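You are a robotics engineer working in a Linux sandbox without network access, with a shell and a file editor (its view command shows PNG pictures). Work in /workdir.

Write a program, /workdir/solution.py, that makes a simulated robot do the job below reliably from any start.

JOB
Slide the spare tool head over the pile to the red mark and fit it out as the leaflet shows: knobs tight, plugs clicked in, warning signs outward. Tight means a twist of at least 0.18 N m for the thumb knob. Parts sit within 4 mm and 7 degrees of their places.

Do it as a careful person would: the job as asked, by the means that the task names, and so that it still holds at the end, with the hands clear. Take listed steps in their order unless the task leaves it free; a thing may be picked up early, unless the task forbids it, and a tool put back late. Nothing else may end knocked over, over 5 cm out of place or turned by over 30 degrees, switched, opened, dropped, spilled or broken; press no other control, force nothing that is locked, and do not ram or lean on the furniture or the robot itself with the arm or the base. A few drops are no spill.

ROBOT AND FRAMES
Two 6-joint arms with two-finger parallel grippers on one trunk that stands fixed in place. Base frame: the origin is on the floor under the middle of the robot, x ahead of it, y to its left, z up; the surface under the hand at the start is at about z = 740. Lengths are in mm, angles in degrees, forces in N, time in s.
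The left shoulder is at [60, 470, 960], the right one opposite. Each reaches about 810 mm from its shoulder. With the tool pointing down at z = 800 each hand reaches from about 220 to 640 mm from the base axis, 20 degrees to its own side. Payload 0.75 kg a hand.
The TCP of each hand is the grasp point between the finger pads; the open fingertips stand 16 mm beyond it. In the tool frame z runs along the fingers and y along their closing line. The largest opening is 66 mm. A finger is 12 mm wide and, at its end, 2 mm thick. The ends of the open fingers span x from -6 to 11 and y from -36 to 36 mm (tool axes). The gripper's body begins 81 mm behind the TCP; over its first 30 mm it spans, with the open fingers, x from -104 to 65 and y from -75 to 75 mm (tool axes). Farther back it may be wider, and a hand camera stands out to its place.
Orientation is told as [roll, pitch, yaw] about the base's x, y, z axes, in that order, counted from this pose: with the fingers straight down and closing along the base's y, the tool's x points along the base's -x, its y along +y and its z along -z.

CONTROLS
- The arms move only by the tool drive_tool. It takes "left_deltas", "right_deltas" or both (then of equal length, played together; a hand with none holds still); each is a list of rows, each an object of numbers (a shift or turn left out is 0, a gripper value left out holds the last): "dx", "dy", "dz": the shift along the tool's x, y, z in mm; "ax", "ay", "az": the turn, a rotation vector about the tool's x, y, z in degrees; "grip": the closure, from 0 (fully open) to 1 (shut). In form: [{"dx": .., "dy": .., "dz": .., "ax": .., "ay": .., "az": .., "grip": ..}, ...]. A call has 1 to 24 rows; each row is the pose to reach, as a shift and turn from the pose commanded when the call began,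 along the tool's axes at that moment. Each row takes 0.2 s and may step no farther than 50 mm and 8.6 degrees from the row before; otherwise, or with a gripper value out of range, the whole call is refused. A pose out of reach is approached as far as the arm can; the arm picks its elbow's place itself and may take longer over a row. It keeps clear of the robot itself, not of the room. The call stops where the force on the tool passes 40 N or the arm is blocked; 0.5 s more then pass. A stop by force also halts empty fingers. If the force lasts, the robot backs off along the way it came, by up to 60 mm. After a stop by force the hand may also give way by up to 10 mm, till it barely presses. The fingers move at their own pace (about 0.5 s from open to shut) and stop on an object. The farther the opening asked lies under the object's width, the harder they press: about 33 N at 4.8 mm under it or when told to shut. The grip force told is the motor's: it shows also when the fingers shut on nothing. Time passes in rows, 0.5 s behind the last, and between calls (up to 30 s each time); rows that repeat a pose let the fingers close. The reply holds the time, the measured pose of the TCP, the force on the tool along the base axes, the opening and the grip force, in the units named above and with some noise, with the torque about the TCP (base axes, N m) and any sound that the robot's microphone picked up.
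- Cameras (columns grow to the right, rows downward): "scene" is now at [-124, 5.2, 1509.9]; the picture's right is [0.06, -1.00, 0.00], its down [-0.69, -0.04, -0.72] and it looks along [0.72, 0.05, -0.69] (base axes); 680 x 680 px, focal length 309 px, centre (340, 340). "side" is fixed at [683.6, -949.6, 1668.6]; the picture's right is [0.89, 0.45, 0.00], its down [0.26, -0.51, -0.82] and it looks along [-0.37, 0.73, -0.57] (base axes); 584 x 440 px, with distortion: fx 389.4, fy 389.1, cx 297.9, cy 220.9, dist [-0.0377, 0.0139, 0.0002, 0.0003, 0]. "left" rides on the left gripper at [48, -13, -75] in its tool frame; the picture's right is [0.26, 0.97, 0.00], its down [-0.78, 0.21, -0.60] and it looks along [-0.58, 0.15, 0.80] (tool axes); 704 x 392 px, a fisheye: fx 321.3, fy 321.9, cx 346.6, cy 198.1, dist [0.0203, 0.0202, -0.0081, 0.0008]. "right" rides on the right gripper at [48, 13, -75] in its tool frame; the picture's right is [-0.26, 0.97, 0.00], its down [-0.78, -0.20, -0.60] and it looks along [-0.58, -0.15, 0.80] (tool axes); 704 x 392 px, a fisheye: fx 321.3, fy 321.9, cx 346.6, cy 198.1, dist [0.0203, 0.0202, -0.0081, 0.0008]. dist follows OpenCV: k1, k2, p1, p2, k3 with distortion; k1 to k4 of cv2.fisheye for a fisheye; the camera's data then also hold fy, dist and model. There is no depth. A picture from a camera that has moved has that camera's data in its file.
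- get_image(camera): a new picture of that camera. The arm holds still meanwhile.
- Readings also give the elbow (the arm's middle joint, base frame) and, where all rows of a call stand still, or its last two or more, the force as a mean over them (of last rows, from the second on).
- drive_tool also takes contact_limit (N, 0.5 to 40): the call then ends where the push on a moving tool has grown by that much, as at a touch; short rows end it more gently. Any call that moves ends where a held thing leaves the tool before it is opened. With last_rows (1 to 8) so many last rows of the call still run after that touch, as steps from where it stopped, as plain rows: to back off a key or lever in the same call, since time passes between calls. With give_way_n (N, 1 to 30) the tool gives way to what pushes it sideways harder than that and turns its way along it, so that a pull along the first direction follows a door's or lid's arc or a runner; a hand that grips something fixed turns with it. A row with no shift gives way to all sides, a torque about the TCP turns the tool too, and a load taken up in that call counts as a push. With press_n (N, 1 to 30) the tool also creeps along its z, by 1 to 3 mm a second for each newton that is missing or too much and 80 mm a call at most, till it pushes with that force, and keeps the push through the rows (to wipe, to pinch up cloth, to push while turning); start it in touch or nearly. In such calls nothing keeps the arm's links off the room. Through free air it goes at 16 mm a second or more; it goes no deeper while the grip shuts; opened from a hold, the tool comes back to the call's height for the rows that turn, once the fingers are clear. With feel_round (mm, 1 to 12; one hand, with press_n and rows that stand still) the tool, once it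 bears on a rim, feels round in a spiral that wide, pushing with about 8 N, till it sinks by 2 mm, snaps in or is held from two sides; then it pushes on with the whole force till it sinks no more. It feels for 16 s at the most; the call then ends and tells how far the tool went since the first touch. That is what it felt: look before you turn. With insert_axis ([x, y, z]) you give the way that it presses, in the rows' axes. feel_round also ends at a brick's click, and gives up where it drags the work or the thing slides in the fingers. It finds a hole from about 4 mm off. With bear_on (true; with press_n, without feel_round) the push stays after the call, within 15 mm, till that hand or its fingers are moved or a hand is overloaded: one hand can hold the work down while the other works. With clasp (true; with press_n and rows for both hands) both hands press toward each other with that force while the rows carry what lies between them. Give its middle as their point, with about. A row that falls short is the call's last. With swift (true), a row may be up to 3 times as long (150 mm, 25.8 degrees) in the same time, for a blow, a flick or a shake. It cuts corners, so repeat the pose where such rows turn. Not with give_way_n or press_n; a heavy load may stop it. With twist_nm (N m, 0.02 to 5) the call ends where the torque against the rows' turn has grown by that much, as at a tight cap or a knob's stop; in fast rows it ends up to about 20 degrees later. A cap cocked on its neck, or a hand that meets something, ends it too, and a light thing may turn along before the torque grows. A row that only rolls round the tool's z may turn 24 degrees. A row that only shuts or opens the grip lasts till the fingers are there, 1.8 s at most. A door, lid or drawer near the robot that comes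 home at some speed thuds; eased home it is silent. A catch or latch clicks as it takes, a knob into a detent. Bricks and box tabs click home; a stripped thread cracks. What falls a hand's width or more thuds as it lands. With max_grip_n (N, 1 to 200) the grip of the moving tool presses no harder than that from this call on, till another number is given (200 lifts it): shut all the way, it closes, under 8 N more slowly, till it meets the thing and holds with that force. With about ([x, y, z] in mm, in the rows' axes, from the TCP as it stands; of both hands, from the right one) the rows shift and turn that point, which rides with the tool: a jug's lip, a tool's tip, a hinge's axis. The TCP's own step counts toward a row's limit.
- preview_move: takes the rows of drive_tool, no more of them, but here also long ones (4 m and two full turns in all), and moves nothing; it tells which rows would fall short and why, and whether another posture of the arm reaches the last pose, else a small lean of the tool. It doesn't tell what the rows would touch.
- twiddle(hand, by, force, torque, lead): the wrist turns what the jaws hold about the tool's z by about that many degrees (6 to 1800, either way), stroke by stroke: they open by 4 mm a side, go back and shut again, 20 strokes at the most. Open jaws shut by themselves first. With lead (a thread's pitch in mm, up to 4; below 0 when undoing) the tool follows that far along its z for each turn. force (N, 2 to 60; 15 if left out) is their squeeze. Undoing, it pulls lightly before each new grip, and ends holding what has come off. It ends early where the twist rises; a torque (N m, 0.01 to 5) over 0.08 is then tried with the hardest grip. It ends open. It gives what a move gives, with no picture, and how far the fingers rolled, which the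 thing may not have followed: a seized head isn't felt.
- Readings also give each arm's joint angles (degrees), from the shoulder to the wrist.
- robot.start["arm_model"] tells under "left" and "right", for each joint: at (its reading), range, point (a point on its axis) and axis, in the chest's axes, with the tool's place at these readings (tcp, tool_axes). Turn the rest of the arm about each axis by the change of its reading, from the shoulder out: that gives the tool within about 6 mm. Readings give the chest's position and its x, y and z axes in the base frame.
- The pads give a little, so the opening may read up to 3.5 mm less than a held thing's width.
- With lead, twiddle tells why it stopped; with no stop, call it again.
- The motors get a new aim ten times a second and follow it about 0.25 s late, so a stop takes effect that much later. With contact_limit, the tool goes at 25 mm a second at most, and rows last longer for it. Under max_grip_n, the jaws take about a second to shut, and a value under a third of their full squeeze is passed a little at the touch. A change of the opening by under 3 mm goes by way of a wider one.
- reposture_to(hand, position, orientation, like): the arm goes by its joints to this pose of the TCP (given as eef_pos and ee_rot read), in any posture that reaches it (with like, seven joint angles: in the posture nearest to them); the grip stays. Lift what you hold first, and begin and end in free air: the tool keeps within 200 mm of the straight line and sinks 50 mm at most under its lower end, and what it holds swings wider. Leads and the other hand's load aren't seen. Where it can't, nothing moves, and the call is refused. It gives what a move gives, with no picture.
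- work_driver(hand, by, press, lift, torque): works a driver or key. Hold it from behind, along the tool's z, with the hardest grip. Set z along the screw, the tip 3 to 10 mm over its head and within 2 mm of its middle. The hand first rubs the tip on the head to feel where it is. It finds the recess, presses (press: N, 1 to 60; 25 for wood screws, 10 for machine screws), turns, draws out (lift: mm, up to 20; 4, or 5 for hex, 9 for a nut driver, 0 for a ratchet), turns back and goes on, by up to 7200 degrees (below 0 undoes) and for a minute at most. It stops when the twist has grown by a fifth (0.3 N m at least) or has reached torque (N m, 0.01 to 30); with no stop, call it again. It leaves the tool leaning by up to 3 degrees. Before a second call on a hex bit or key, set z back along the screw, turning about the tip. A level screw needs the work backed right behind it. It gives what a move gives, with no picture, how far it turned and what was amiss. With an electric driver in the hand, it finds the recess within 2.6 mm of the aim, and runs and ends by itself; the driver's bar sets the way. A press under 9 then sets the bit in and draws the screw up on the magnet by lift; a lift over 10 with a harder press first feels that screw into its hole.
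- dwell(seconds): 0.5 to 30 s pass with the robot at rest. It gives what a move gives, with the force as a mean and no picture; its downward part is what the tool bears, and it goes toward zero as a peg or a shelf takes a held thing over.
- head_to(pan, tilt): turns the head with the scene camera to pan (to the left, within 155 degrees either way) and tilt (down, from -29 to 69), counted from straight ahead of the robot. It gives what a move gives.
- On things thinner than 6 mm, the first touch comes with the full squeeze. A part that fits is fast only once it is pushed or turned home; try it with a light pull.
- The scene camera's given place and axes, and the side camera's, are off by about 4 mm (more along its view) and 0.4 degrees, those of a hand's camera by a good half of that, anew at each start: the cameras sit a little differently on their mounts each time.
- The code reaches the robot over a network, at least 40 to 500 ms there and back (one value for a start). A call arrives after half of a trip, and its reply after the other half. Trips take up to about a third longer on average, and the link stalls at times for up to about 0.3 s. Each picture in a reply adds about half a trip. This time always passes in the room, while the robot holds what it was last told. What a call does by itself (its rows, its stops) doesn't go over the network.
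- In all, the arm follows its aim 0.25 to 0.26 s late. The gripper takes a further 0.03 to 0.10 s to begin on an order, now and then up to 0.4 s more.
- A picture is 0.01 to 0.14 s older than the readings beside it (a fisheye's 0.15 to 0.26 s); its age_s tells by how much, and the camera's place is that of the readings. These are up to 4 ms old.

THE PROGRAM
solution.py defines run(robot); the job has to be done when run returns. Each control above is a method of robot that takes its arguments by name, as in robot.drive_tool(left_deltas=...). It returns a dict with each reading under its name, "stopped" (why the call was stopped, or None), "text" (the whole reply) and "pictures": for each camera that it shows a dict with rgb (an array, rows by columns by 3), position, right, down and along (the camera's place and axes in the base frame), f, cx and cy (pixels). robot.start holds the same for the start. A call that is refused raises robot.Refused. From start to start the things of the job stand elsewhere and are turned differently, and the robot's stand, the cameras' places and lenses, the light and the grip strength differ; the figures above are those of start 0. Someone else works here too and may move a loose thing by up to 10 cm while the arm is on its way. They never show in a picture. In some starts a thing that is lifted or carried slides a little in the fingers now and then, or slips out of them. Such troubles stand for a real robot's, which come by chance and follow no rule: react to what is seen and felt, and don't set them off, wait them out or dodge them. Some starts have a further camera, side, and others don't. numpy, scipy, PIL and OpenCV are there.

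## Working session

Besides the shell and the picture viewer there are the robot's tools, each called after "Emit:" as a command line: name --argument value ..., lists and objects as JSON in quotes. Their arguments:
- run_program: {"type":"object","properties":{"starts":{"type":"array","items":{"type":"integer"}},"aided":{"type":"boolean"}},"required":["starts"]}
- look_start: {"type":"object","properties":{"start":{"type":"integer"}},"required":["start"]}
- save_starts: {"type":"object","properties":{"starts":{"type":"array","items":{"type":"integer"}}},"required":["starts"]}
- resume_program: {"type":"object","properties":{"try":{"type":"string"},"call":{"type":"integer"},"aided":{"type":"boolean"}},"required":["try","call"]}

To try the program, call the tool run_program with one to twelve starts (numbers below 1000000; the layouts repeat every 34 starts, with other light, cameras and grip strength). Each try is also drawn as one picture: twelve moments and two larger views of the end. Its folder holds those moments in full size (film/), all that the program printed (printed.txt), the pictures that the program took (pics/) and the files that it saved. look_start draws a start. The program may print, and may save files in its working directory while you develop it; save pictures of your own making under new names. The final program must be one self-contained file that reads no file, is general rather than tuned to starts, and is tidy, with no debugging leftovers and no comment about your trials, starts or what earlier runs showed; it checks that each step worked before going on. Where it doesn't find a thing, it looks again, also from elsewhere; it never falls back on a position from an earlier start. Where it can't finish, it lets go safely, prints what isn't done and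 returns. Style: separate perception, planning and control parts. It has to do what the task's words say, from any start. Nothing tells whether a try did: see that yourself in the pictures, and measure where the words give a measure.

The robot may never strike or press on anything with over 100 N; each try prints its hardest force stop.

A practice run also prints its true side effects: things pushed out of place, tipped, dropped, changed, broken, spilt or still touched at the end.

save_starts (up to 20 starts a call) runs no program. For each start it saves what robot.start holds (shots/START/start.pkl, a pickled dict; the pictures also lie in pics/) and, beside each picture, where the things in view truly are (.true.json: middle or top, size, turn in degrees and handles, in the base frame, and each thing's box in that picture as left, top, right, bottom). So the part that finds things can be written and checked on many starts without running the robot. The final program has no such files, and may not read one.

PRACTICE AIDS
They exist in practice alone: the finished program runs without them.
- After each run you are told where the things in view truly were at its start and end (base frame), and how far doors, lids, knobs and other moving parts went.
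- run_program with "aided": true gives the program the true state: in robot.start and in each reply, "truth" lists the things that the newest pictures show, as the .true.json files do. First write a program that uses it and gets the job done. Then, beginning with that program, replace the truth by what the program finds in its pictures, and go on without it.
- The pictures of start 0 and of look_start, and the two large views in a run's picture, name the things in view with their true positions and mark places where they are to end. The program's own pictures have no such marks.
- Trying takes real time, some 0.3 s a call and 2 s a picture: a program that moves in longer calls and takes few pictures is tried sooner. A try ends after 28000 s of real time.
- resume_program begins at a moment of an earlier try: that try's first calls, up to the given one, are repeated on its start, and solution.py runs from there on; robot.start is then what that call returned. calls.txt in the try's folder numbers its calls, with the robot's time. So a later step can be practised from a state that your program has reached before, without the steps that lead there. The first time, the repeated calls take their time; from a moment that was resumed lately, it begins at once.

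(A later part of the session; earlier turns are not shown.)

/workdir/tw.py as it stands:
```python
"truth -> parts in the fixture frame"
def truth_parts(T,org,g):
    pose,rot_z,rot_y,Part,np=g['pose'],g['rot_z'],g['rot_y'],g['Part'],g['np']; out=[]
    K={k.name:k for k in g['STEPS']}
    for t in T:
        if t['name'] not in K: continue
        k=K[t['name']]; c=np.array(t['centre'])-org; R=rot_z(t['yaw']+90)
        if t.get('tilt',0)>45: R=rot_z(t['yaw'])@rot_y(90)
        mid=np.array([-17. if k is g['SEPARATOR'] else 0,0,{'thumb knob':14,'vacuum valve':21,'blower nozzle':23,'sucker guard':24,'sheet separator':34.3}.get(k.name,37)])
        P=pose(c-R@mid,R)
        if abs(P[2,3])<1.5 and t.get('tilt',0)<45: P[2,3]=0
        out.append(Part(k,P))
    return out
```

```bash
cd /workdir && cat src/22_fixture.py src/24_parts.py src/30_bench.py src/40_camera.py
```

```text
# The fixture, about the table point under the head. The frame and the racks are
# given about the head's first place, with x ahead and y to the left.
TRAVEL = 40.0                   # of the head, toward -y, from its first place to the mark
PLATE_TOP, CARRIAGE_TOP, STUD_TOP = 99.7, 111.5, 115.5
HANDLE = vec(46.3, 30, 138)


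def make_head():
    head = Body(4.0)
    head.box((-70.1, 16.5), (-140.3, 140.3), (86.5, PLATE_TOP), "plate")
    head.box((15.8, 78.8), (-55.2, 55.2), (86.5, CARRIAGE_TOP), "plate", edges=False)
    head.rectangle((15.8, 78.8), (-55.2, 55.2), CARRIAGE_TOP)
    head.circle(46, -30, CARRIAGE_TOP, 3.3)
    head.lathe([(CARRIAGE_TOP, 123, 6, 6, "steel"), (123, 150.5, 11, 11, "red")], *HANDLE[:2])
    for side in (1, -1):
        for x, y, radius in ((-8, 74, 12.9), (-10, 24, 9.8), (-57.9, 22, 3.4)):
            head.circle(x, side * y, PLATE_TOP, radius)
        head.rectangle((-20.1, -11.7), (side * 112.8, side * 133.3), PLATE_TOP)
        head.lathe([(PLATE_TOP, STUD_TOP, 2.6, 2.6, "steel")], -58.2, side * 86)
        head.box((-42.9, -29.1), (side * 38.5, side * 50.5), (PLATE_TOP, 113), "dark")
    return head


def make_frame():
    frame, middle = Body(9.0), -TRAVEL / 2

    def across(half):
        return middle - half, middle + half

    frame.box((-89.6, 96.6), across(203.8), (0, 9.3), "grey")
    frame.box((-65.1, 50), across(170.5), (9.3, 45.2), "paper")
    frame.box((78, 101), across(199), (107, 112.2), "paper")
    for side in (1, -1):
        frame.box((19.6, 97.5), (middle + side * 182.2, middle + side * 197.8), (9.3, 106.1), "grey")
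    for x in (31, 62):
        frame.box((x - 5, x + 5), across(182), (91, 101), "steel", edges=False)
    return frame


def make_racks():
    racks = Body(9.0)
    racks.box((-19.8, 100.6), (-440.6, -270.3), (0, 14.8), "wood")
    racks.box((-130.3, 90.5), (230.2, 401), (0, 26.5), "wood")
    return racks


HEAD, FRAME, RACKS = make_head(), make_frame(), make_racks()

# Room that the hand keeps out of: about the leaflet, and (in the base frame) the robot's trunk.
LEAFLET = Body(10.0).hull(vec(*[(x, y, z) for y in (-350, 170)
                                for x, z in ((150, 0), (290, 265), (430, 0))]), "paper")
TRUNK = Body(10.0).box((-200, 125), (-650, 650), (840, 925), "dark", edges=False)
TRUNK.box((-200, 200), (-160, 160), (0, 880), "dark", edges=False)


class Kind:
    """A sort of part. Its frame has the origin at its foot and z along its upright axis."""

    def __init__(self, name, body, seats, entry, grasps, folds, short=0.0, relay=3.0):
        self.name, self.body, self.skin = name, body, body.skin(5.0)
        self.seats = [pose(seat) for seat in seats]     # its places on the head
        self.entry = entry          # height over its place at which it is just clear
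        self.short = short          # height over its place at which it may be let go
        self.relay = relay          # the cost of standing it on the table on its way
        self.grasps = np.array([tool for tool, _, _ in grasps])
        self.widths, self.costs = (np.array([grasp[i] for grasp in grasps]) for i in (1, 2))
        self.symmetries = np.array([pose(rotation=rot_z(360 * i / folds)) for i in range(folds)])
        self.round = folds > 2
        self.height = body.corners[:, 2].max()
        self.middle = body.middle


def pinches(point, width, azimuth=0, leans=range(-60, 81, 10), best=20, cost=0.0, rolls=(0,)):
    """Grasps about a point of a part, as (tool pose, width, cost)."""
    grasps = []
    for lean, roll in itertools.product(leans, rolls):
        axes = leaning(azimuth, lean) @ turn([roll, 0, 0])
        price = cost + abs(lean - best) / 40 + max(0, lean - 45) / 15 + (lean < 0) + abs(roll) / 4
        grasps.append((pose(point - axes @ PINCH, axes), width, price))
    return grasps


def pair(x, y, z):
    return [(x, -y, z), (x, y, z)]


def make_sucker(name, cup, shank, flange, grip, shoulder, colours, place):
    shell, band = colours
    body = Body(2.5).lathe([
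        (0, 7.2, cup, 4, band), (7.2, 11.5, 4, 4, band), (11.5, 16.6, shank - 4.7, shank, shell),
        (16.6, shoulder, shank, shank, shell), (shoulder, shoulder + 5, flange, flange, shell),
        (shoulder + 5, 62.5, grip, grip, shell), (62.5, 67, grip, grip, band),
        (67, 73, grip, grip, shell)]).circle(0, 0, 73.6, 4.1)
    return Kind(name, body, pair(*place, PLATE_TOP - shoulder), shoulder,
                pinches(vec(0, 0, shoulder + 18), 2 * grip), 36)


def make_plug(name, stem, radius, top, spot, colour, places):
    body = Body(1.5).lathe([(0, stem, 3.4, 3.4, "brass"), (stem, top, radius, radius, colour)])
    body.circle(0, 0, top + 0.6, spot)
    return Kind(name, body, [vec(*place) - stem * UP for place in places], stem,
                pinches(vec(0, 0, stem + 14), 2 * radius), 36, relay=8)


def make_knob():
    body = Body(1.5).lathe([(0, 4, 9.6, 9.6, "dark"), (4, 15, 7.2, 7.2, "dark"),
                            (15, 27, 14.7, 14.7, "dark")]).circle(0, 0, 28.6, 10.2)
    return Kind("thumb knob", body, pair(-58.2, 86, PLATE_TOP + 3), STUD_TOP - PLATE_TOP - 3,
                pinches(vec(0, 0, 23), 29.4, best=0), 36)


def make_separator():
    body = Body(2.5).box((-16, 11.7), (-12, 12), (65.5, 68.4), "yellow").circle(0, 0, 68.4, 3.7)
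    body.box((-16, -13), (-11.9, 11.9), (6, 65.5), "yellow")
    body.box((-46.3, -13), (-11.8, 11.8), (3, 6), "yellow").box((-45, -10.5), (-13, 13), (0, 3), "dark")
    body.lathe([(8.4, 16, 9.2, 9.2, "dark")], -34, 0)
    body.lines([(-16.1, y, z) for y, z in ((2.5, 21.6), (2.5, 55.5), (-2.5, 55.5), (-2.5, 21.6))], True)
    grasps = pinches(vec(-14, 0, 71), 24, best=25) + pinches(vec(-12, 0, 72), 24, 180, best=0, cost=1)
    return Kind("sheet separator", body, pair(-58.2, 86, PLATE_TOP - 65.5), STUD_TOP - PLATE_TOP,
                grasps, 1, short=7)


def make_guide():
    body = Body(2.5).box((-8.6, 8.6), (-12.4, 12.4), (52.8, 73.4), "dark")
    body.box((-3.4, 3.4), (-9.5, 9.5), (0, 52.8), "dark")
    grasps = (pinches(vec(0, 0, 66), 26, rolls=(0, -5, 5))
              + pinches(vec(0, 0, 66), 18, 90, rolls=(0, -5, 5)))
    return Kind("rear guide", body, pair(-15.9, 123, PLATE_TOP - 52.8), 52.8, grasps, 2, short=4, relay=8)


def make_guard():
    body = Body(3.0).box((-2, 2), (-44.7, 44.7), (0, 47.3), "dark")
    for side in (1, -1):
        body.lines([(-2.1, side * y, z) for y, z in
                    ((5.3, 16), (32.8, 16), (32.8, 44.3), (5.3, 44.3))], True)
    grasps = [grasp for azimuth in (90, -90) for y in (0, -20, 20) for grasp in
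              pinches(vec(0, y, 43), 4, azimuth, cost=abs(y) / 20, rolls=(0, -5, 5))]
    return Kind("sucker guard", body, [(-36, 0, PLATE_TOP + 2)], 11.3, grasps, 1)


SEPARATOR, KNOB, GUIDE, GUARD = make_separator(), make_knob(), make_guide(), make_guard()
FORWARDER = make_sucker("forwarding sucker", 10.1, 12.2, 17, 11.3, 44, ("pale", "green"), (-8, 74))
LIFTER = make_sucker("lifting sucker", 8.6, 8.9, 13.6, 8.3, 45, ("dark", "dark"), (-10, 24))
VALVE = make_plug("vacuum valve", 20, 11.8, 41.7, 6.9, "blue", [(46, -30, CARRIAGE_TOP)])
NOZZLE = make_plug("blower nozzle", 22.4, 7.8, 45.2, 4.6, "brass", pair(-57.9, 22, PLATE_TOP))

# The leaflet's steps after the slide, in its order.
STEPS = [SEPARATOR, KNOB, LIFTER, FORWARDER, VALVE, NOZZLE, GUARD, GUIDE]


class Part:
    """One part, with the best belief of its pose."""

    def __init__(self, kind, where):
        self.kind, self.pose = kind, where
        self.seat = None            # the number of its place, once it is fitted

    @property
    def thing(self):
        return self.kind.body, self.pose

    @property
    def middle(self):
        return apply(self.pose, self.kind.middle)

    @property
    def tilt(self):
        return angle_between(self.pose[:3, 2], UP)


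class Bench:
    """What is known of the work, in the fixture's frame. A thing is a (body, pose)."""

    def __init__(self, base):
        self.base = base            # the robot's base
        self.head = np.eye(4)
        self.parts = []

    def fixture(self):
        return [(HEAD, self.head), (FRAME, np.eye(4)), (RACKS, np.eye(4))]

    def part_things(self, *but):
        return [part.thing for part in self.parts if part not in but]

    def things(self, *but):
        return self.fixture() + self.part_things(*but)

    def seat(self, kind, number):
        return self.head @ kind.seats[number]

    def loose(self, kind):
        return [part for part in self.parts if part.kind is kind and part.seat is None]

    def free_seats(self, kind):
        taken = [part.seat for part in self.parts if part.kind is kind]
        return [number for number in range(len(kind.seats)) if number not in taken]

# =============================================================================
# Perception: pictures, and fitting a body's edges to them
# =============================================================================

class View:
    """One picture of a hand camera. Its pose is the best belief and may be refined."""

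    def __init__(self, picture, width=0.0):
        self.width = width              # the hand's opening
        self.mount = np.eye(4)          # the camera in the tool's frame
        self.rgb = np.ascontiguousarray(picture["rgb"])
        self.focal = vec(picture["f"], picture["fy"])
        self.centre = vec(picture["cx"], picture["cy"])
        self.warp = np.array(picture["dist"], float)
        u, _, vt = np.linalg.svd(np.c_[picture["right"], picture["down"], picture["along"]])
        self.read_pose = pose(picture["position"], u @ vt)
        self.pose = self.read_pose.copy()
        self.tone = np.log(cv2.GaussianBlur(self.rgb.astype(np.float32), (0, 0), 0.7) + 20)
        self.size = vec(self.rgb.shape[1], self.rgb.shape[0])
        self._grain = {}

    @property
    def eye(self):
        return self.pose[:3, 3]

    @property
    def tool(self):
        return self.pose @ inverse(self.mount)

    def fingers(self):
        return fingers_at(self.tool, self.width)

    def _bend(self, angle):
        a2, k = angle * angle, self.warp
        return 1 + a2 * (k[0] + a2 * (k[1] + a2 * (k[2] + a2 * k[3])))

    def project(self, points):
        local = (points - self.eye) @ self.pose[:3, :3]
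        radius = np.hypot(local[..., 0], local[..., 1]) + 1e-9
        angle = np.minimum(np.arctan2(radius, local[..., 2]), 1.6)
        gain = angle * self._bend(angle) / radius
        return self.centre + self.focal * local[..., :2] * gain[..., None]

    def rays(self, pixels):
        flat = (np.asarray(pixels, float) - self.centre) / self.focal
        radius = np.linalg.norm(flat, axis=-1, keepdims=True) + 1e-9
        angle = radius
        for _ in range(6):
            angle = radius / self._bend(angle)
        local = np.concatenate([flat / radius * np.sin(angle), np.cos(angle)], -1)
        return local @ self.pose[:3, :3].T

    def on_level(self, pixels, z):
        rays = self.rays(pixels)
        return self.eye + rays * ((z - self.eye[2]) / np.minimum(rays[..., 2:], -1e-3))

    def shows(self, pixels, border=4):
        inside = ((pixels > border) & (pixels < self.size - 1 - border)).all(-1)
        return inside & (np.linalg.norm(pixels - self.centre, axis=-1) < 352 - border)

    def grain(self, blur):
        """Edge direction (as a doubled angle) per pixel, saturating with contrast."""
        if blur not in self._grain:
            gx = cv2.Sobel(self.tone, cv2.CV_32F, 1, 0, scale=1 / 8)
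            gy = cv2.Sobel(self.tone, cv2.CV_32F, 0, 1, scale=1 / 8)
            xx, xy, yy = (gx * gx).mean(2), (gx * gy).mean(2), (gy * gy).mean(2)
            field = np.dstack([xx - yy, 2 * xy]) / (xx + yy + 0.03 ** 2)[..., None]
            self._grain[blur] = cv2.GaussianBlur(field, (0, 0), blur) if blur else field
        return self._grain[blur]


def sample(image, pixels):
    """Bilinear samples of an image at an array of pixels of any shape."""
    flat = pixels.reshape(-1, 2).astype(np.float32)
    padded = np.zeros((-(-len(flat) // 1024) * 1024, 2), np.float32)
    padded[:len(flat)] = flat
    out = cv2.remap(image, padded.reshape(-1, 1024, 2), None, cv2.INTER_LINEAR,
                    borderMode=cv2.BORDER_REPLICATE)
    return out.reshape(len(padded), -1)[:len(flat)].reshape(pixels.shape[:-1] + (-1,))


def hidden(eye, points, things, grow):
    """Which points lie behind any of the things, a list of (body, pose)."""
    mask = np.zeros(len(points), bool)
    for body, where in things:
        back = inverse(where)
        mask |= body.hides(apply(back, eye), apply(back, points), grow)
    return mask


def visible_edges(view, things, screens=(), grow=1.0):
    """Edge samples of the things that neither they nor the screens hide from the view."""
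    points, tangents = [], []
    for body, where in things:
        p, t = body.outline(apply(inverse(where), view.eye))
        points.append(apply(where, p))
        tangents.append(t @ where[:3, :3].T)
    points, tangents = np.vstack(points), np.vstack(tangents)
    keep = view.shows(view.project(points))
    keep &= np.abs((unit(points - view.eye) * tangents).sum(1)) < 0.97
    points, tangents = points[keep], tangents[keep]
    keep = ~hidden(view.eye, points, things, -0.15) & ~hidden(view.eye, points, screens, grow)
    return points[keep], tangents[keep]


def edge_normals(view, points, tangents):
    pixels = view.project(points)
    along = unit(view.project(points + 0.2 * tangents) - pixels)
    return pixels, np.stack([-along[..., 1], along[..., 0]], -1)


def edge_agreement(view, pixels, normals, blur=0):
    """Per sample, from -1 to 1: does the picture have an edge of that direction there?"""
    field = sample(view.grain(blur), pixels)
    nx, ny = normals[..., 0], normals[..., 1]
    return (field[..., 0] * (nx * nx - ny * ny) + field[..., 1] * 2 * nx * ny) * view.shows(pixels)


def nearest_edges(view, pixels, normals, reach):
    """Offset along each normal to the likeliest edge within reach, and its weight."""
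    steps = np.arange(-np.ceil(reach) - 1.5, np.ceil(reach) + 1.6, 0.5)
    line = pixels[:, None] + steps[:, None] * normals[:, None]
    along = np.stack([normals[:, 1], -normals[:, 0]], -1)[:, None]
    rows = [sample(view.tone, line + k * along) for k in (-1, 0, 1)]
    mean = sum(rows) / 3
    across = np.sqrt(((mean[:, 2:] - mean[:, :-2]) ** 2).mean(2))
    aside = np.sqrt((((rows[2] - rows[0]) / 2)[:, 1:-1] ** 2).mean(2))
    low, mid, high = across[:, :-2], across[:, 1:-1], across[:, 2:]
    clarity = (mid ** 2 - 2 * aside[:, 1:-1] ** 2).clip(0) / (mid ** 2 + 0.035 ** 2)
    merit = clarity * mid ** 0.25 * ((mid >= low) & (mid > high))
    merit = merit * np.exp(-0.5 * (steps[2:-2] / (0.7 * reach)) ** 2)
    i, k = np.arange(len(pixels)), merit.argmax(1)
    fine = 0.25 * (low - high)[i, k] / np.minimum((low - 2 * mid + high)[i, k], -1e-9)
    return steps[2:-2][k] + fine.clip(-0.5, 0.5), clarity[i, k] * (merit[i, k] > 0)


class Fit:
    """Result of an edge fit: the motion found, and how well the picture bears it out."""

    def __init__(self, motion, support, count, covariance):
        self.motion, self.support, self.count = motion, support, count
        self.covariance = covariance
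        self.spread = np.sqrt(np.diag(covariance).clip(0))


def fit_edges(view, points, tangents, pivot, freedom, reaches=(6, 4, 3, 2, 1.5, 1.5)):
    """Move edge samples rigidly till they lie on the picture's edges.

    freedom is a 6 x n matrix: its columns are the twists about the pivot that are
    allowed, each as large as one standard deviation of what is known beforehand.
    """
    count = freedom.shape[1]
    state, covariance, support = np.zeros(count), freedom @ freedom.T, 0.0
    if len(points) < 8:
        return Fit(np.eye(4), 0.0, len(points), covariance)
    for reach in reaches:
        motion = nudged(np.eye(4), freedom @ state, pivot)
        moved = apply(motion, points)
        pixels, normals = edge_normals(view, moved, tangents @ motion[:3, :3].T)
        offsets, weights = nearest_edges(view, pixels, normals, reach)
        weights = weights * view.shows(pixels)
        pull = np.stack([((view.project(moved + 0.1 * axis) - pixels) * normals).sum(1) * 10
                         for axis in np.eye(3)], 1)
        lever = moved - apply(motion, pivot)
        slope = np.c_[pull, np.radians(np.cross(lever, pull))] @ freedom
        change = np.zeros(count)
        for _ in range(4):
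            miss = offsets - slope @ change
            trust = weights / (1 + (miss / (0.45 * reach)) ** 2) ** 2 / max(1.0, 0.5 * reach) ** 2
            info = slope.T @ (slope * trust[:, None]) + np.eye(count)
            change = np.linalg.solve(info, slope.T @ (trust * offsets) - state)
        state += change
        support = float(np.mean(weights * (np.abs(offsets - slope @ change) < 1.0)))
        covariance = freedom @ np.linalg.solve(info, freedom.T)
    return Fit(nudged(np.eye(4), freedom @ state, pivot), support, len(points), covariance)


def best_swing(view, points, tangents, spans, step, blur):
    """Search turns about the eye that bring the edge samples onto edges; best first."""
    pixels, normals = edge_normals(view, points, tangents)
    axes = view.pose[:3, :3].T
    flow = np.stack([view.project(apply(nudged(np.eye(4), np.r_[0, 0, 0, axis], view.eye), points))
                     - pixels for axis in axes], -1)
    grids = [np.arange(-round(s / d), round(s / d) + 1) * d
             for s, d in zip(spans, (step, step, 2 * step))]
    turns = np.stack(np.meshgrid(*grids, indexing="ij"), -1).reshape(-1, 3)
    scores = np.concatenate([
        edge_agreement(view, pixels + np.einsum("pij,tj->tpi", flow, part), normals, blur).mean(1)
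        for part in np.array_split(turns, 1 + len(turns) * len(points) // 400000)])
    best = []
    for i in np.argsort(-scores)[:200]:
        if len(best) < 3 and all(norm(turns[i] - other) > 4 * step for other in best):
            best.append(turns[i])
    return [nudged(np.eye(4), np.r_[0, 0, 0, t @ axes], view.eye) for t in best]
```

```bash
cd /workdir && cat src/42_calibration.py src/44_parts_seen.py src/50_planning.py
```

```text
# =============================================================================
# Perception: where the hands truly are
# =============================================================================

class Calibration:
    """Turns an arm's readings into true poses in the fixture's frame.

    It learns six joint offsets, the pose of the arm's stand and that of the camera's
    mount from every picture in which the fixture is seen.
    """

    DOUBT = np.r_[1, 0.6, 0.6, 3, 1.5, 2.5, 40, 40, 4, 0.5, 0.5, 4, 3, 3, 4, 0.3, 0.3, 0.3]
    SCATTER = vec(0.35, 0.35, 0.35, 0.07, 0.07, 0.07)       # what the model leaves over

    def __init__(self, linkage, mount):
        self.linkage = linkage
        self.read_mount = mount             # the camera in the tool's frame, as read
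        self.seen_mount = mount             # the same, as the fingers show it
        self.start_from(np.eye(4))

    def start_from(self, base):
        """Begin anew, with a guess at the robot's base in the fixture's frame."""
        self.base, self.sightings = base, []
        self.covariance = np.diag(self.DOUBT ** 2)
        self._adopt(np.zeros(18))

    def _adopt(self, errors):
        self.errors = errors
        self.stand = nudged(self.base, errors[6:12], apply(self.base, self.linkage.shoulder))
        self.mount = nudged(self.read_mount, errors[12:], self.read_mount[:3, 3])

    @property
    def shoulder(self):
        return apply(self.stand, self.linkage.shoulder)

    def camera(self, joints):
        return self.stand @ self.linkage.tool(joints + self.errors[:6]) @ self.mount

    def tool(self, joints):
        return self.camera(joints) @ inverse(self.seen_mount)

    def flange(self, tools):
        """The poses that the linkage has to take for these true poses of the tool."""
        return inverse(self.stand) @ tools @ self.seen_mount @ inverse(self.mount)

    def unflange(self, flange):
        return self.stand @ flange @ self.mount @ inverse(self.seen_mount)

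    def joints(self, tools):
        return self.linkage.joints(self.flange(tools)) - self.errors[:6]

    def jacobian(self, joints, point):
        """Twist about a point that rides with the tool, per degree of each joint."""
        true = joints + self.errors[:6]
        lever = point - apply(self.stand, self.linkage.tool(true)[:3, 3])
        shift, spin = (self.stand[:3, :3] @ half for half in np.split(self.linkage.jacobian(true), 2))
        return np.r_[shift + np.radians(np.cross(spin.T, lever)).T, spin]

    def _slope(self, joints):
        camera = self.camera(joints)
        by_stand = np.eye(6)
        by_stand[:3, 3:] = np.radians(np.cross(np.eye(3), camera[:3, 3] - self.shoulder)).T
        by_mount = np.kron(np.eye(2), (camera @ inverse(self.mount))[:3, :3])
        return np.c_[self.jacobian(joints, camera[:3, 3]), by_stand, by_mount]

    def doubt(self, joints):
        """Covariance of the camera's pose at these readings."""
        slope = self._slope(joints)
        return slope @ self.covariance @ slope.T + np.diag(self.SCATTER ** 2)

    def learn(self, joints, camera, covariance):
        """Take in one sighting, and fit all of them anew; those that misfit count less."""
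        weight = np.linalg.inv(covariance + np.diag(self.SCATTER ** 2))
        self.sightings = self.sightings[:12] + self.sightings[12:][-24:] + [(joints, camera, weight)]
        for step in range(4 if len(self.sightings) < 8 else 2):
            info = np.diag(self.DOUBT ** -2.0)
            pull = -info @ self.errors
            for joints, camera, weight in self.sightings:
                slope, miss = self._slope(joints), twist_between(self.camera(joints), camera)
                if step:
                    weight = weight / (1 + miss @ weight @ miss / 30)
                info += slope.T @ weight @ slope
                pull += slope.T @ weight @ miss
            self.covariance = np.linalg.inv(info)
            self._adopt(self.errors + self.covariance @ pull)


def fit_camera(view, things, screens, doubt):
    """Correct the view's pose by the edges of things whose places are known."""
    slack = np.sqrt(np.diag(doubt))
    swing = norm(slack[3:]) + norm(slack[:3]) / 4
    freedom = np.linalg.cholesky(4 * doubt)
    start, tried = view.pose, []

    def edges():
        return visible_edges(view, things, list(screens) + view.fingers(), 2.0)

    points, tangents = edges()
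    swings = [np.eye(4)]
    if swing > 1.0 and len(points) > 40:
        span = min(3 * swing, 9.0)
        swings = best_swing(view, points[::2], tangents[::2], (span, span, span), 0.6, 2.0)
    for first in swings:
        view.pose = inverse(first) @ start
        for reaches in ((8, 6, 4), (3, 2, 1.5, 1.5)) if swing > 1.0 else ((4, 3, 2, 1.5, 1.5),):
            fit = fit_edges(view, *edges(), view.eye, freedom, reaches)
            view.pose = inverse(fit.motion) @ view.pose
        tried.append((fit, view.pose))
    fit, found = max(tried, key=lambda pair: pair[0].support)
    good = fit.support > 0.45 and fit.count > 60
    view.pose = found if good else start
    return fit if good else None


def fit_mount(view):
    """The camera's pose in the tool's frame, by the edges of the open fingers."""
    tool = view.tool
    for reaches in ((7, 6, 5), (4, 3, 2, 1.5, 1.5)):
        points, tangents = visible_edges(view, fingers_at(tool, view.width))
        fit = fit_edges(view, points, tangents, view.eye, np.diag([1, 1, 1, 0.2, 0.2, 0.2]), reaches)
        tool = fit.motion @ tool
    return inverse(tool) @ view.pose, fit.support


# =============================================================================
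# Perception: the pose of a part that is roughly known
# =============================================================================

def fit_thing(view, thing, screens, freedom, pivot, trials=()):
    """Fit a body's pose to the view, starting also from the likeliest of some trial twists.

    Returns the pose and its fit.
    """
    body, where = thing
    starts = [where]
    points, tangents = visible_edges(view, [thing], screens)
    if len(trials) and len(points) >= 8:
        motions = np.array([nudged(np.eye(4), twist, pivot) for twist in trials])
        turns = np.swapaxes(motions[:, :3, :3], 1, 2)
        pixels, normals = edge_normals(view, points @ turns + motions[:, None, :3, 3], tangents @ turns)
        scores = edge_agreement(view, pixels, normals, 1.2).mean(1)
        while len(starts) < 4:
            best = scores.argmax()
            starts.append(motions[best] @ where)
            scores[np.linalg.norm(pixels - pixels[best], axis=2).mean(1) < 4] = -1
    found = []
    for start in starts:
        for reaches in ((4, 3, 2), (2, 1.5, 1.5)):
            fit = fit_edges(view, *visible_edges(view, [(body, start)], screens), pivot, freedom, reaches)
            start = fit.motion @ start
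        found.append((start, fit))
    return max(found, key=lambda pair: pair[1].support)


def twist_grid(*axes):
    """All sums of steps along some twists, each given as (twist of one step, steps either way)."""
    ranges = [[k * np.asarray(twist, float) for k in range(-count, count + 1)] for twist, count in axes]
    return np.array([sum(steps) for steps in itertools.product(*ranges)])


def fit_standing(view, part, screens, doubt=3.0):
    """The pose of a part that stands on something, within doubt mm of where it is believed."""
    x, y, _, _, _, yaw = np.eye(6)
    freedom = np.diag([doubt, doubt, 0.4, 0.5, 0.5, 0.01 if part.kind.round else 3.0])
    axes = [(x * doubt / 3, 5), (y * doubt / 3, 5)] + [(4 * yaw, 1)] * (not part.kind.round)
    return fit_thing(view, part.thing, screens + view.fingers(), freedom, part.middle, twist_grid(*axes))


def fit_held(view, kind, hold, screens):
    """The pose in the tool's frame of a part between the fingers, which may have slid or swung."""
    tool = view.tool
    axes = np.kron(np.eye(2), tool[:3, :3])
    freedom = axes @ np.diag([2, 0.5, 2, 2, 5, 2])
    trials = twist_grid((1.2 * axes[:, 0], 3), (1.5 * axes[:, 2], 3), (3 * axes[:, 4], 3))
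    where, fit = fit_thing(view, (kind.body, tool @ hold), screens + view.fingers(), freedom,
                           apply(tool, PINCH), trials)
    return inverse(tool) @ where, fit


# =============================================================================
# Planning: where the hand can hold a part, and how it gets there
# =============================================================================

WAY_OUT = 45.0              # how far the open hand backs away from a part
CRUISE = 245.0              # the tool's height on long ways


def clearance(points, things, enough, floor=0.0):
    """Least distance from the points to the table and the things, up to enough."""
    least = min(enough, points[:, 2].min() - floor)
    low, high = points.min(0), points.max(0)
    for body, where in things:
        reach, middle = max(least, 0.0), where[:3, :3] @ body.middle + where[:3, 3]
        if norm(middle - middle.clip(low, high)) > body.radius + reach:
            continue
        local = (points - where[:3, 3]) @ where[:3, :3]
        near = (np.abs(local - body.middle) < body.half + reach).all(1)
        if near.any():
            least = min(least, body.distance(local[near]).min())
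    return least


class Stance:
    """The hand at a part: its pose, its opening, and the way it comes and goes."""

    def __init__(self, tool, opening, way_out, cost):
        self.tool, self.opening, self.way_out, self.cost = tool, opening, way_out, cost

    @property
    def outside(self):
        return shifted(self.tool, self.way_out)


class Planner:
    """Plans for one arm."""

    def __init__(self, side, calibration, bench):
        self.side, self.calibration, self.bench = side, calibration, bench
        self.linkage = calibration.linkage

    def strain(self, tools):
        return self.linkage.strain(self.calibration.flange(tools))

    def room(self, tool, opening, things, load=None):
        """Clearance of the fingers with their load, and that of the palm and the forearm."""
        fingers = finger_skins(opening) if load is None else np.vstack([finger_skins(opening), load])
        frames = self.linkage.frames(self.linkage.joints(self.calibration.flange(tool)))
        forearm = apply(self.calibration.stand, np.linspace(frames[3][:3, 3], frames[5][:3, 3], 12))
        wide = things + [(LEAFLET, np.eye(4)), (TRUNK, self.bench.base)]
        return (clearance(apply(tool, fingers), things, 12.0),
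                min(clearance(apply(tool, PALM_SKINS[self.side]), wide, 20.0),
                    clearance(forearm, things, 50.0) - 30))

    def _crowding(self, tools, opening, things):
        """The cost of coming near things at any of these poses."""
        fingers, palm = np.min([self.room(tool, opening, things) for tool in tools], axis=0)
        if fingers < 0.5 or palm < 2:
            return np.inf
        return max(0, 6 - fingers) / 2 + max(0, 14 - palm) / 4

    def stance(self, tool, width, lift, things, strain):
        """The best opening and way out for a hold at this pose."""
        best = Stance(tool, width, 0 * UP, np.inf)
        held = self._crowding([tool, shifted(tool, lift)], width, things)
        for spare, price in ((16, 0.0), (10, 0.4), (6, 1.2)):
            if held + price + strain >= best.cost:
                break
            for k, way in enumerate((unit(UP - tool[:3, 2]), UP, -tool[:3, 2])):
                tools = np.array([shifted(tool, way * WAY_OUT * share) for share in (0, 0.5, 1)])
                cost = strain + price + 0.05 * k + 0.3 * self.strain(tools[-1])
                if cost + held < best.cost:
                    cost += max(held, self._crowding(tools, width + spare, things))
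                    if cost < best.cost:
                        best = Stance(tool, width + spare, way * WAY_OUT, cost)
        return best

    def _raised(self, tool, height):
        flange = self.calibration.flange(shifted(tool, UP * max(0.0, height - tool[2, 3])))
        return self.calibration.unflange(self.linkage.pulled_in(flange, 8.0))

    def route(self, start, goal, opening, things, load=None):
        """Poses to pass through, joint by joint, on a clear way to the goal."""
        def least_room(tools):
            joints = self.calibration.joints(np.array(tools))
            legs = [np.linspace(a, b, 2 + int(np.abs(b - a).max() / 1.5)) for a, b in zip(joints, joints[1:])]
            return min(min(self.room(self.calibration.tool(q), opening, things, load))
                       for q in np.vstack(legs))

        enough = min(min(self.room(tool, opening, things, load)) for tool in (start, goal)) - 1.0
        ways = []
        for height in (CRUISE, CRUISE + 60):
            up, over = self._raised(start, height), self._raised(goal, height)
            ways += [[up, over]]
            if height == CRUISE and norm(goal[:3, 3] - start[:3, 3]) < 150:
                ways[:0] = [[], [over], [up]]
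        rooms = []
        for way in ways:
            rooms.append(least_room([start, *way, goal]))
            if rooms[-1] >= enough:
                break
        return ways[int(np.argmax(rooms))] + [goal]


class Station:
    """A part at one pose, and one arm's best stance there for each of its grasps."""

    def __init__(self, planner, kind, where, lift, things):
        self.planner, self.kind, self.lift, self.things = planner, kind, lift * UP, things
        self.tools = where @ kind.symmetries[None] @ kind.grasps[:, None]
        flat = self.tools.reshape(-1, 4, 4)
        strains = (planner.strain(flat) + planner.strain(pose(self.lift) @ flat)) / 2
        self.strains = np.where(flat[:, 2, 2] < -0.1, strains, np.inf).reshape(self.tools.shape[:2])
        self.floor = self.strains.min(1)        # per grasp, what a stance costs at the least
        self._stances = {}

    def stance(self, grasp):
        if grasp not in self._stances:
            best = Stance(None, 0.0, None, np.inf)
            for i in np.argsort(self.strains[grasp]):
                if self.strains[grasp, i] >= best.cost:
                    break
                stance = self.planner.stance(self.tools[grasp, i], self.kind.widths[grasp], self.lift,
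                                             self.things, self.strains[grasp, i])
                best = min(best, stance, key=lambda s: s.cost)
            self._stances[grasp], self.floor[grasp] = best, best.cost
        return self._stances[grasp]


class Transfer:
    """The cheapest way for one of the arms to bring a part from one pose to another.

    takes and puts hold a station for each arm. The cost is inf where there is no way.
    """

    def __init__(self, takes, puts):
        self.cost = np.inf
        options = [(take.kind.costs[g] + take.floor[g] + put.floor[g], g, take, put)
                   for take, put in zip(takes, puts) for g in range(len(take.floor))]
        for floor, g, take, put in sorted(options, key=lambda option: option[0]):
            if floor >= self.cost:
                break
            cost = take.kind.costs[g] + put.stance(g).cost
            if cost + take.floor[g] < self.cost and cost + take.stance(g).cost < self.cost:
                self.side, self.grasp = take.planner.side, g
                self.take, self.put = take.stance(g), put.stance(g)
                self.place = self.put.tool @ inverse(take.kind.grasps[g])
                self.cost = cost + self.take.cost

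    @staticmethod
    def floor(takes, puts):
        return min((take.kind.costs + take.floor + put.floor).min() for take, put in zip(takes, puts))


def stations(planners, part, where, lift):
    things = planners[0].bench.things(part)
    return [Station(planner, part.kind, where, lift, things) for planner in planners]


def free_spots(bench, part):
    """Clear places on the table, before the robot, where the part can be stood."""
    things = bench.things(part)
    yaws = (0,) if part.kind.round else (0, -40, 40, -90, 90)
    for x, y, yaw in itertools.product(range(300, 460, 30), range(-300, 301, 40), yaws):
        spot = pose(apply(bench.base, (x, y, 0)) * (1, 1, 0), rot_z(yaw))
        if clearance(apply(spot, part.kind.skin), things, 30.0, floor=-np.inf) >= 30:
            yield spot


def plan_delivery(planners, part, seat):
    """The transfers that bring a part to a seat, if need be by way of the table, and their cost."""
    kind, bench = part.kind, planners[0].bench
    start = stations(planners, part, part.pose, 30)
    end = stations(planners, part, shifted(bench.seat(kind, seat), kind.short * UP),
                   kind.entry + 8 - kind.short)
    best = [Transfer(start, end)]
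    cost = best[0].cost
    if cost > kind.relay + 3:
        spots = [stations(planners, part, spot, 30) for spot in free_spots(bench, part)]
        for spot in sorted(spots, key=lambda s: Transfer.floor(start, s) + Transfer.floor(s, end))[:60]:
            if kind.relay + Transfer.floor(start, spot) + Transfer.floor(spot, end) < cost - 0.5:
                hops = [Transfer(start, spot), Transfer(spot, end)]
                if kind.relay + hops[0].cost + hops[1].cost < cost:
                    best, cost = hops, kind.relay + hops[0].cost + hops[1].cost
    return best, cost


def plan_step(planners, kind):
    """Share the loose parts of a kind among its free seats: (part, seat, transfers) of the first."""
    bench = planners[0].bench
    parts, seats = bench.loose(kind), bench.free_seats(kind)
    plans = {(part, seat): plan_delivery(planners, part, seat) for part in parts for seat in seats}

    def cost(pairing):
        return min(plans[pairing][1], 1000.0)

    shares = [list(zip(some, order)) for some in itertools.permutations(parts)
              for order in itertools.permutations(seats)]
    first = min(min(shares, key=lambda share: sum(map(cost, share))), key=cost, default=None)
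    return (*first, plans[first][0]) if first and cost(first) < 1000 else None
```

```bash
cd /workdir && cat src/60_arm.py e1.py e2.py dev.py build.py
```

```text
# =============================================================================
# Control: one arm
# =============================================================================

class Arm:
    """Moves one arm in the fixture's frame, allowing for the sag and play of its joints."""

    SENSES = vec(-1, 1, 1, -1, 1, -1)                   # of the readings, against the linkage's
    SAG = vec(0, 2.5, 0.9, 0, 2.5, 0)                   # degrees per metre of lever
    PLAY, PLAY_BY_LEVER = vec(0.12, 0, 0.35, 0, 0, 0), vec(0, 1.8, 0, 0, 0, 0)
    STIFFNESS = vec(100, 280, 500, 20, 55, 20)          # N m per radian

    def __init__(self, robot, side):
        self.robot, self.side, self.reading = robot, side, robot.start
        shoulder = vec(*robot.start["chest position"]) + robot.start["arm_model"][side]["point"][1]
        self.linkage = Linkage(shoulder)
        camera = View(robot.start["pictures"][side]).read_pose
        self.calibration = Calibration(self.linkage, inverse(self.read_tool) @ camera)
        self.command = self.read_tool       # the pose that the robot was last told, in its base frame
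        self.drift = np.eye(4)              # what the last picture added to the calibration
        self.closure = 0.0

    # -- readings ----------------------------------------------------------------

    def read(self, name):
        return self.reading[f"{self.side}_{name}"]

    @property
    def read_tool(self):
        axes = Rotation.from_euler("xyz", self.read("ee_rot"), degrees=True).as_matrix() @ DOWNWARD
        return pose(self.read("eef_pos"), axes)

    @property
    def joints(self):
        """The joint angles as read, sharpened by the finer reading of the tool's pose."""
        joints = np.delete(self.read("joint angles"), 2) * self.SENSES
        weights = vec(0.4, 0.4, 0.4, 1, 1, 1)
        slope = self.linkage.jacobian(joints) * weights[:, None]
        miss = twist_between(self.linkage.tool(joints), self.read_tool) * weights
        return joints + np.linalg.solve(slope.T @ slope + np.eye(6), slope.T @ miss)

    @property
    def tool(self):
        return self.drift @ self.calibration.tool(self.joints)

    @property
    def width(self):
        return self.read("width")

    def picture(self):
        """A view from the hand's camera, posed by the calibration."""
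        picture = self.robot.get_image(camera=self.side)["pictures"][self.side]
        view = View(picture, self.width)
        view.joints = self.linkage.joints(view.read_pose @ inverse(self.calibration.read_mount))
        view.pose = self.drift @ self.calibration.camera(view.joints)
        view.mount = self.calibration.seen_mount
        return view

    # -- commands ----------------------------------------------------------------

    def _slack(self, joints, force=0 * UP):
        """How far each joint's aim leads it at rest under a force, and its play about that."""
        levers = self.linkage.jacobian(joints)[:3] * np.degrees(0.001)
        give = np.degrees(force @ levers / self.STIFFNESS)
        return self.SAG * levers[2] + give, self.PLAY - self.PLAY_BY_LEVER * levers[2]

    def _aim(self, joints, sense=0.0, force=0 * UP):
        """The command under which the joints, moving in this sense, come to rest here."""
        lead, play = self._slack(joints, force)
        return self.linkage.tool(joints + lead + play * sense)

    def _joints_for(self, tools):
        return self.calibration.joints(inverse(self.drift) @ np.array(tools))

    def drive(self, aims, **options):
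        """Run through the commands, a row or more for each. False if the robot stopped short."""
        poses, last = [], self.command
        for aim in aims:
            step = twist_between(last, aim)
            count = 1 + int(max(norm(step[:3]) / 49, norm(step[3:]) / 8.5))
            poses += [blend(last, aim, (i + 1) / count) for i in range(count)]
            last = aim
        for first in range(0, len(poses), 24):
            steps = [inverse(self.command) @ p for p in poses[first:first + 24]]
            rows = [dict(zip(("dx", "dy", "dz", "ax", "ay", "az", "grip"),
                             map(float, np.r_[step[:3, 3], turn_vector(step), self.closure])))
                    for step in steps]
            self.reading = self.robot.drive_tool(**{f"{self.side}_deltas": rows}, **options)
            if self.reading["stopped"] or "out of reach" in self.reading["text"]:
                self.command = self.read_tool
                return False
            self.command = poses[first:first + 24][-1]
        return True

    def anchor(self, tool):
        """Go to a pose by the joints; from then on the command is known."""
        joints = self._joints_for(tool)
        self.command = self._aim(joints)
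        angles = Rotation.from_matrix(self.command[:3, :3] @ DOWNWARD).as_euler("xyz", degrees=True)
        self.reading = self.robot.reposture_to(
            hand=self.side, position=self.command[:3, 3].tolist(), orientation=angles.tolist(),
            like=self.read("joint angles"))

    def travel(self, tools, pace=45.0, **options):
        """Pass through the poses, joint by joint, at pace mm a row."""
        aims, last = [], self.joints
        for joints in self._joints_for(tools):
            change = joints - last
            sweep = self.linkage.jacobian(last + change / 2) @ change
            count = 1 + int(max(norm(sweep[:3]) / pace, norm(sweep[3:]) / 8))
            sense = (change / 0.1).clip(-1, 1)
            aims += [self._aim(last + change * (i + 1) / count, sense) for i in range(count)]
            last = joints
        return self.drive(aims + aims[-1:] * 2, **options)

    def line(self, goal, pace=12.0, **options):
        """Go to a pose in a straight line."""
        start = self.tool
        count = 1 + int(norm(goal[:3, 3] - start[:3, 3]) / pace)
        return self.travel([blend(start, goal, (i + 1) / count) for i in range(count)], **options)

    def glide(self, shift, point=PINCH, pace=8.0, **options):
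        """Shift a point of the tool in a straight line, and leave the commanded turn as it is.

        This is the arm's steadiest motion. The rows are found by trying them on a model
        of the joints, each of which rests until its aim has crossed its play.
        """
        command, joints, start = self.command, self.joints, apply(self.tool, point)
        lead, play = self._slack(joints)
        ahead = self.linkage.joints(command) - joints
        low, high = np.minimum(lead - play, ahead), np.maximum(lead + play, ahead)
        low[3:] = high[3:] = ahead[3:]
        aims, count = [], 1 + int(norm(shift) / pace)
        for i in range(count):
            for _ in range(90):
                aim = self.linkage.joints(command)
                rest = joints.clip(aim - high, aim - low)
                miss = start + shift * (i + 1) / count - apply(self.drift @ self.calibration.tool(rest), point)
                if norm(miss) < 0.05 or self.linkage.stretch(command) > self.linkage.FULL_STRETCH:
                    break
                command = shifted(command, 0.35 * miss @ self.calibration.stand[:3, :3])
            aims.append(command)
            joints = rest
        return self.drive(aims + aims[-1:], **options)

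    def settle(self, goal, point, slack, tries=6):
        """Glide till a point of the tool is within slack (along x, y and z) of the goal."""
        for attempt in range(tries + 1):
            miss = goal - apply(self.tool, point)
            if norm(miss / slack) <= 1 or attempt == tries or not self.glide(miss, point):
                return norm(miss / slack) <= 1

    def press(self, force, rows=4):
        """Bear on what the tool touches with about this force; 0 takes all strain off the joints."""
        joints = self.joints
        sense = np.sign(force @ self.linkage.jacobian(joints)[:3])
        aim = self._aim(joints, sense, force)
        return self.drive([blend(self.command, aim, min(1.0, (i + 1) / 2)) for i in range(rows)])

    def set_opening(self, width, squeeze=None):
        """Open or shut the fingers where the hand stands."""
        self.closure = float(np.clip(1 - width / OPENING, 0, 1))
        options = {"max_grip_n": squeeze} if squeeze else {}
        self.drive([self.command] * 2, **options)
# experiment harness (dev only)
import os,pickle,sys,time
sys.path.insert(0,'/workdir')
from tw import truth_parts
np.set_printoptions(suppress=True,precision=2,linewidth=170)
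LOG=[]; N=[0]
def save(v,tag,**extra):
    os.makedirs('cap',exist_ok=True); N[0]+=1
    pickle.dump(dict(rgb=v.rgb,focal=v.focal,centre=v.centre,warp=v.warp,pose=v.pose,mount=v.mount,width=v.width,**extra),open(f'cap/{N[0]:03d}_{tag}.pkl','wb'))
def look(arm,B,tag='',screens=()):
    v=arm.picture(); C=arm.calibration; p0=v.pose
    f=fit_camera(v,B.fixture(),B.part_things()+list(screens),C.doubt(v.joints))
    if f:
        C.learn(v.joints,v.pose,f.covariance)
        arm.drift=v.pose@inverse(C.camera(v.joints)) if f.spread[:3].max()<.6 else np.eye(4)
    v.fit=f
    if tag: save(v,tag)
    return v
def look_pose(arm,target,R,dist,mix=.4):
    m=arm.calibration.seen_mount; c=m[:3,3]; d=unit(m[:3,2]*(1-mix)-unit(c)*mix)
    return pose(np.array(target)-R@(c+d*dist),R)
def go(arm,P,B,goal,load=None,but=()):
    return arm.travel(P.route(arm.tool,goal,arm.width,B.things(*but),load))
def park(arm,P,B):
    s=1 if arm.side=='left' else -1
    go(arm,P,B,B.base@pose((330,s*500,1060),leaning(s*5,10)))
def setup(robot,s,sides=('left','right')):
    from truth import things
    T=things(s); h=[t for t in T if t['name']=='spare tool head'][0]; org=np.array([h['centre'][0]+1,h['centre'][1]-1,740.])
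    B=Bench(pose(-org)); B.parts=truth_parts(T,org,globals()); A={}; P={}
    for side in('left','right'):
        a=A[side]=Arm(robot,side); a.calibration.start_from(B.base); a.calibration.covariance[6,6]=a.calibration.covariance[7,7]=25; a.calibration.covariance[11,11]=.3
        P[side]=Planner(side,a.calibration,B)
        sg=1 if side=='left' else -1
        a.anchor(B.base@pose((330,sg*400,1060),leaning(-sg*15,10)))
    for side in sides:
        a=A[side]; C=a.calibration; V=[]; sg=1 if side=='left' else -1
        for tgt,daz,lean,dist in(((0,0,100),0,5,260),((-20,sg*90,100),35,0,220),((0,-sg*40,100),-35,20,200),((-20,sg*60,100),-40,-10,240),((10,0,100),40,25,170),((-30,sg*40,100),0,-5,170)):
            R=leaning(heading(vec(*tgt)-C.shoulder)+sg*daz,lean); T=P[side]._raised(look_pose(a,tgt,R,dist),200)
            go(a,P[side],B,T); a.drive([a.command]); v=look(a,B,'cal'); a.drift=np.eye(4); V.append(v)
        for _ in range(2):
            ms=[]
            for v in V:
                v.mount=C.mount if _==0 else C.seen_mount; m,sup=fit_mount(v); ms.append(twist_between(C.mount,m))
            C.seen_mount=nudged(C.mount,np.median(ms,0),C.mount[:3,3])
        print(side,[v.fit and round(v.fit.support,2) for v in V],C.errors[:6],np.median(ms,0),np.std(ms,0))
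        park(a,P[side],B)
    return B,A,P,org
def f2(x): return np.array2string(np.array(x,float),precision=1,separator=' ')
def snd(a): return [l for l in a.reading['text'].split('\n') if not l.startswith(('left_','right_','time_s','chest','left joints','right joints'))]
def slide(B,A,P):
    K=Kind('handle',Body(3).lathe([(0,1,1,1,'red')]),[],0,pinches(vec(0,0,0),22),36)
    things=[(FRAME,np.eye(4))]; mk=lambda y:[Station(p,K,pose(HANDLE+(0,y,3)),5,things) for p in P.values()]
    t=Transfer(mk(0),mk(-40)); a=A[t.side]; st=t.take
    a.set_opening(st.opening); go(a,P[t.side],B,st.outside); look(a,B); a.line(st.tool); a.settle(apply(st.tool,PINCH),PINCH,vec(1,1,3)); a.set_opening(0,20)
    p0=a.tool[:3,3]; print('handle width',a.width)
    for d in(20,20,3,3): a.glide(vec(0,-d,0)); print(f2(a.tool[:3,3]-p0),a.read('wrist_force'),snd(a))
    a.press(0*UP,2); a.set_opening(st.opening); a.line(shifted(a.tool,st.way_out)); B.head=pose((0,-40,0)); v=look(a,B,'slid'); print('slid',v.fit and v.fit.support)
    return a
def take(a,Pl,B,part,t):
    k=part.kind; st=t.take; a.set_opening(st.opening); go(a,Pl,B,st.outside); a.drive([a.command]); v=look(a,B)
    w,f=fit_standing(v,part,B.things(part)); save(v,'pre',kind=k.name,where=w); d=twist_between(part.pose,w); print(' pre',f2(d),round(f.support,2),f.count)
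    w=nudged(part.pose,d*(1,1,0,0,0,1),part.pose[:3,3]); T=w@inverse(part.pose)@st.tool; part.pose=w
    a.line(T); a.settle(apply(T,PINCH),PINCH,vec(.8,.8,1.5)); T0=a.tool; a.set_opening(0,200); hold=inverse(a.tool)@part.pose
    print(' grasp miss',f2(twist_between(T,T0)),f2(twist_between(T0,a.tool)),'width',a.width,k.widths[t.grasp],a.read('finger_force'))
    a.glide(30*UP); a.drive([a.command]); v=look_held(a,B,part,hold,'held'); return v.hold
def look_held(a,B,part,hold,tag):
    part.pose=a.tool@hold; v=look(a,B); h,f=fit_held(v,part.kind,hold,B.things(part)); v.hold=h; save(v,tag,kind=part.kind.name,where=v.tool@h); part.pose=a.tool@h
    print('  ',tag,f2(twist_between(hold@pose(apply(inverse(hold),PINCH)),h@pose(apply(inverse(hold),PINCH)))),round(f.support,2),f.count,f2(f.spread),'cam',v.fit and (round(v.fit.support,2),f2(v.fit.spread[:3]*10)),'w',a.width); return v
def upright(kind,place,hold,tool):
    "tool pose that puts the held part at place"
    if not kind.round: return place@inverse(hold)
    R=aligning((tool@hold)[:3,2],place[:3,2])@tool[:3,:3]; return pose(place[:3,3]-R@hold[:3,3],R)
def hover(a,Pl,B,part,t,hold,seat,over):
    k=part.kind; place=t.place.copy(); place[:3,3]=seat[:3,3]; T=shifted(upright(k,place,hold,t.put.tool),(k.entry+over+10)*UP)
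    a.travel(Pl.route(a.tool,T,a.width,B.things(part),apply(hold,k.skin))); a.drive([a.command])
    hold=look_held(a,B,part,hold,'hover').hold; T=shifted(upright(k,place,hold,t.put.tool),(k.entry+over)*UP); a.line(T); hold=look_held(a,B,part,hold,'near').hold
    print(' tilt',f2(twist_between(T,a.tool)))
    return hold
def tipof(k): return vec(0,0,65.5 if k is SEPARATOR else 0)
def descend(a,k,hold,seat,over,to):
    tip=apply(hold,tipof(k)); G=apply(seat,tipof(k)); n0=a.reading['time_s']
    ok=a.settle(G+(k.entry+over)*UP,tip,vec(.4,.4,1.5)); print(' settle',ok,f2(apply(a.tool,tip)-G-(k.entry+over)*UP),round(a.reading['time_s']-n0,1))
    for h in to:
        a.glide(G+h*UP-apply(a.tool,tip),tip,pace=5); print('  down to',h,f2(apply(a.tool,tip)-G),a.read('wrist_force'),a.width,snd(a))
    return tip,G
def leave(a,B,part,t,seat,n):
    a.press(0*UP,2); a.set_opening(t.put.opening); a.line(shifted(a.tool,t.put.way_out)); a.drive([a.command]); part.pose=seat; part.seat=n; v=look(a,B)
    w,f=fit_thing(v,part.thing,B.things(part)+v.fingers(),np.diag([1,1,5,2,2,2.]),part.middle,twist_grid((np.eye(6)[2]*1.5,10))); save(v,'after',kind=part.kind.name,where=w); print(' after',f2(twist_between(seat,w)),round(f.support,2),snd(a))
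def run(robot):
    B,A,P,org=setup(robot,10); last=slide(B,A,P)
    for k in STEPS:
        for _ in k.seats:
            if k is KNOB and _ is k.seats[1]: continue
            part,n,ts=plan_step(list(P.values()),k)
            if len(ts)>1: print('relay skipped'); break
            t=ts[0]; a=A[t.side]; seat=B.seat(k,n); print('==',k.name,n,t.side,'lean',round(angle_between(t.put.tool[:3,2],-UP)),'call t',a.reading['time_s'])
            if a is not last: park(last,P[last.side],B)
            last=a
            hold=take(a,P[t.side],B,part,t); hold=hover(a,P[t.side],B,part,t,hold,seat,4)
            tip,G=descend(a,k,hold,seat,4,[k.entry-5]+([k.entry/2] if k.entry>25 else [])+[k.short])
            if k in(VALVE,NOZZLE,GUARD):
                for F in(8,15,22): a.press(-F*UP); print('  press',F,f2(apply(a.tool,tip)-G),a.read('wrist_force'),snd(a))
            look_held(a,B,part,hold,'in')
            if k is KNOB:
                a.press(0*UP,2)
                for i in range(3):
                    a.reading=robot.twiddle(hand=a.side,by=720,force=15,torque=.25,lead=1.0); print(f2(apply(a.tool,tip)-G),snd(a))
                a.command=a._aim(a.joints); a.closure=1-a.width/66; a.line(shifted(a.tool,40*UP)); a.anchor(shifted(a.tool,20*UP)); a.line(shifted(a.tool,-30*UP))
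            leave(a,B,part,t,seat,n)
    park(last,P[last.side],B)
import build,pickle,os,sys,time,glob,json
build.load(globals())
from zoom import zoom
from mont import mont
np.set_printoptions(suppress=True,precision=2,linewidth=170)
R0=np.diag([-1.,1,-1])
def cap(f):
    d=pickle.load(open(f,'rb')); v=View(d['pic']); v.state=d['state']; v.side=d['side']; v.truth=d.get('truth'); v.width=v.state[v.side+'_width']
    v.rtool=pose(v.state[v.side+'_eef_pos'],Rotation.from_euler('xyz',v.state[v.side+'_ee_rot'],degrees=True).as_matrix()@R0)
    v.mount=inverse(v.rtool)@v.read_pose; v.name=os.path.basename(f)[:-4]
    return v
def overlay(v,sets,box=(0,0,704,392),s=2,gam=.7,flip=True,step=0):
    box=[int(b) for b in box]; box=[max(box[0],0),max(box[1],0),min(box[2],704),min(box[3],392)]
    im=zoom(v.rgb,box,s,gam,step)
    for P,c in zip(sets,[(0,255,0),(255,0,255),(0,0,255),(255,255,0),(0,255,255)]*9):
        for u in (v.project(P) if P.shape[-1]==3 else P): cv2.circle(im,tuple(((u-box[:2]+.5)*s*16-8).astype(int)),int(12 if s<3 else 16 if s<5 else 28),c,-1,cv2.LINE_AA,4)
    return np.ascontiguousarray(im[::-1,::-1]) if flip else im
def around(v,P,m=15):
    u=v.project(P); return (*(u.min(0)-m),*(u.max(0)+m))
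def sheet(ims,dst='v/a.png',cols=2): mont(ims,dst,cols,1,1)
def load(f):
    d=pickle.load(open(f,'rb')); P=d['pose']
    v=View(dict(rgb=d['rgb'],f=d['focal'][0],fy=d['focal'][1],cx=d['centre'][0],cy=d['centre'][1],dist=d['warp'],right=P[:3,0],down=P[:3,1],along=P[:3,2],position=P[:3,3]),d['width']); v.mount=d['mount']; v.d=d; v.name=os.path.basename(f)[:-4]; return v
def caps(run,pat=''): return [load(f) for f in sorted(glob.glob(f'runs/{run}*/cap/*{pat}*.pkl'))]
import glob,sys
def source(): return ''.join(open(f).read() for f in sorted(glob.glob('/workdir/src/*.py')))
def load(g):
    for f in sorted(glob.glob('/workdir/src/*.py')): exec(compile(open(f).read(),f,'exec'),g)
if __name__=='__main__':
    s=source()
    for f in sys.argv[1:]: s+='\n'+open(f).read()
    open('/workdir/solution.py','w').write(s.rstrip('\n')+'\n'); print(len(s.split('\n')),'lines')
```

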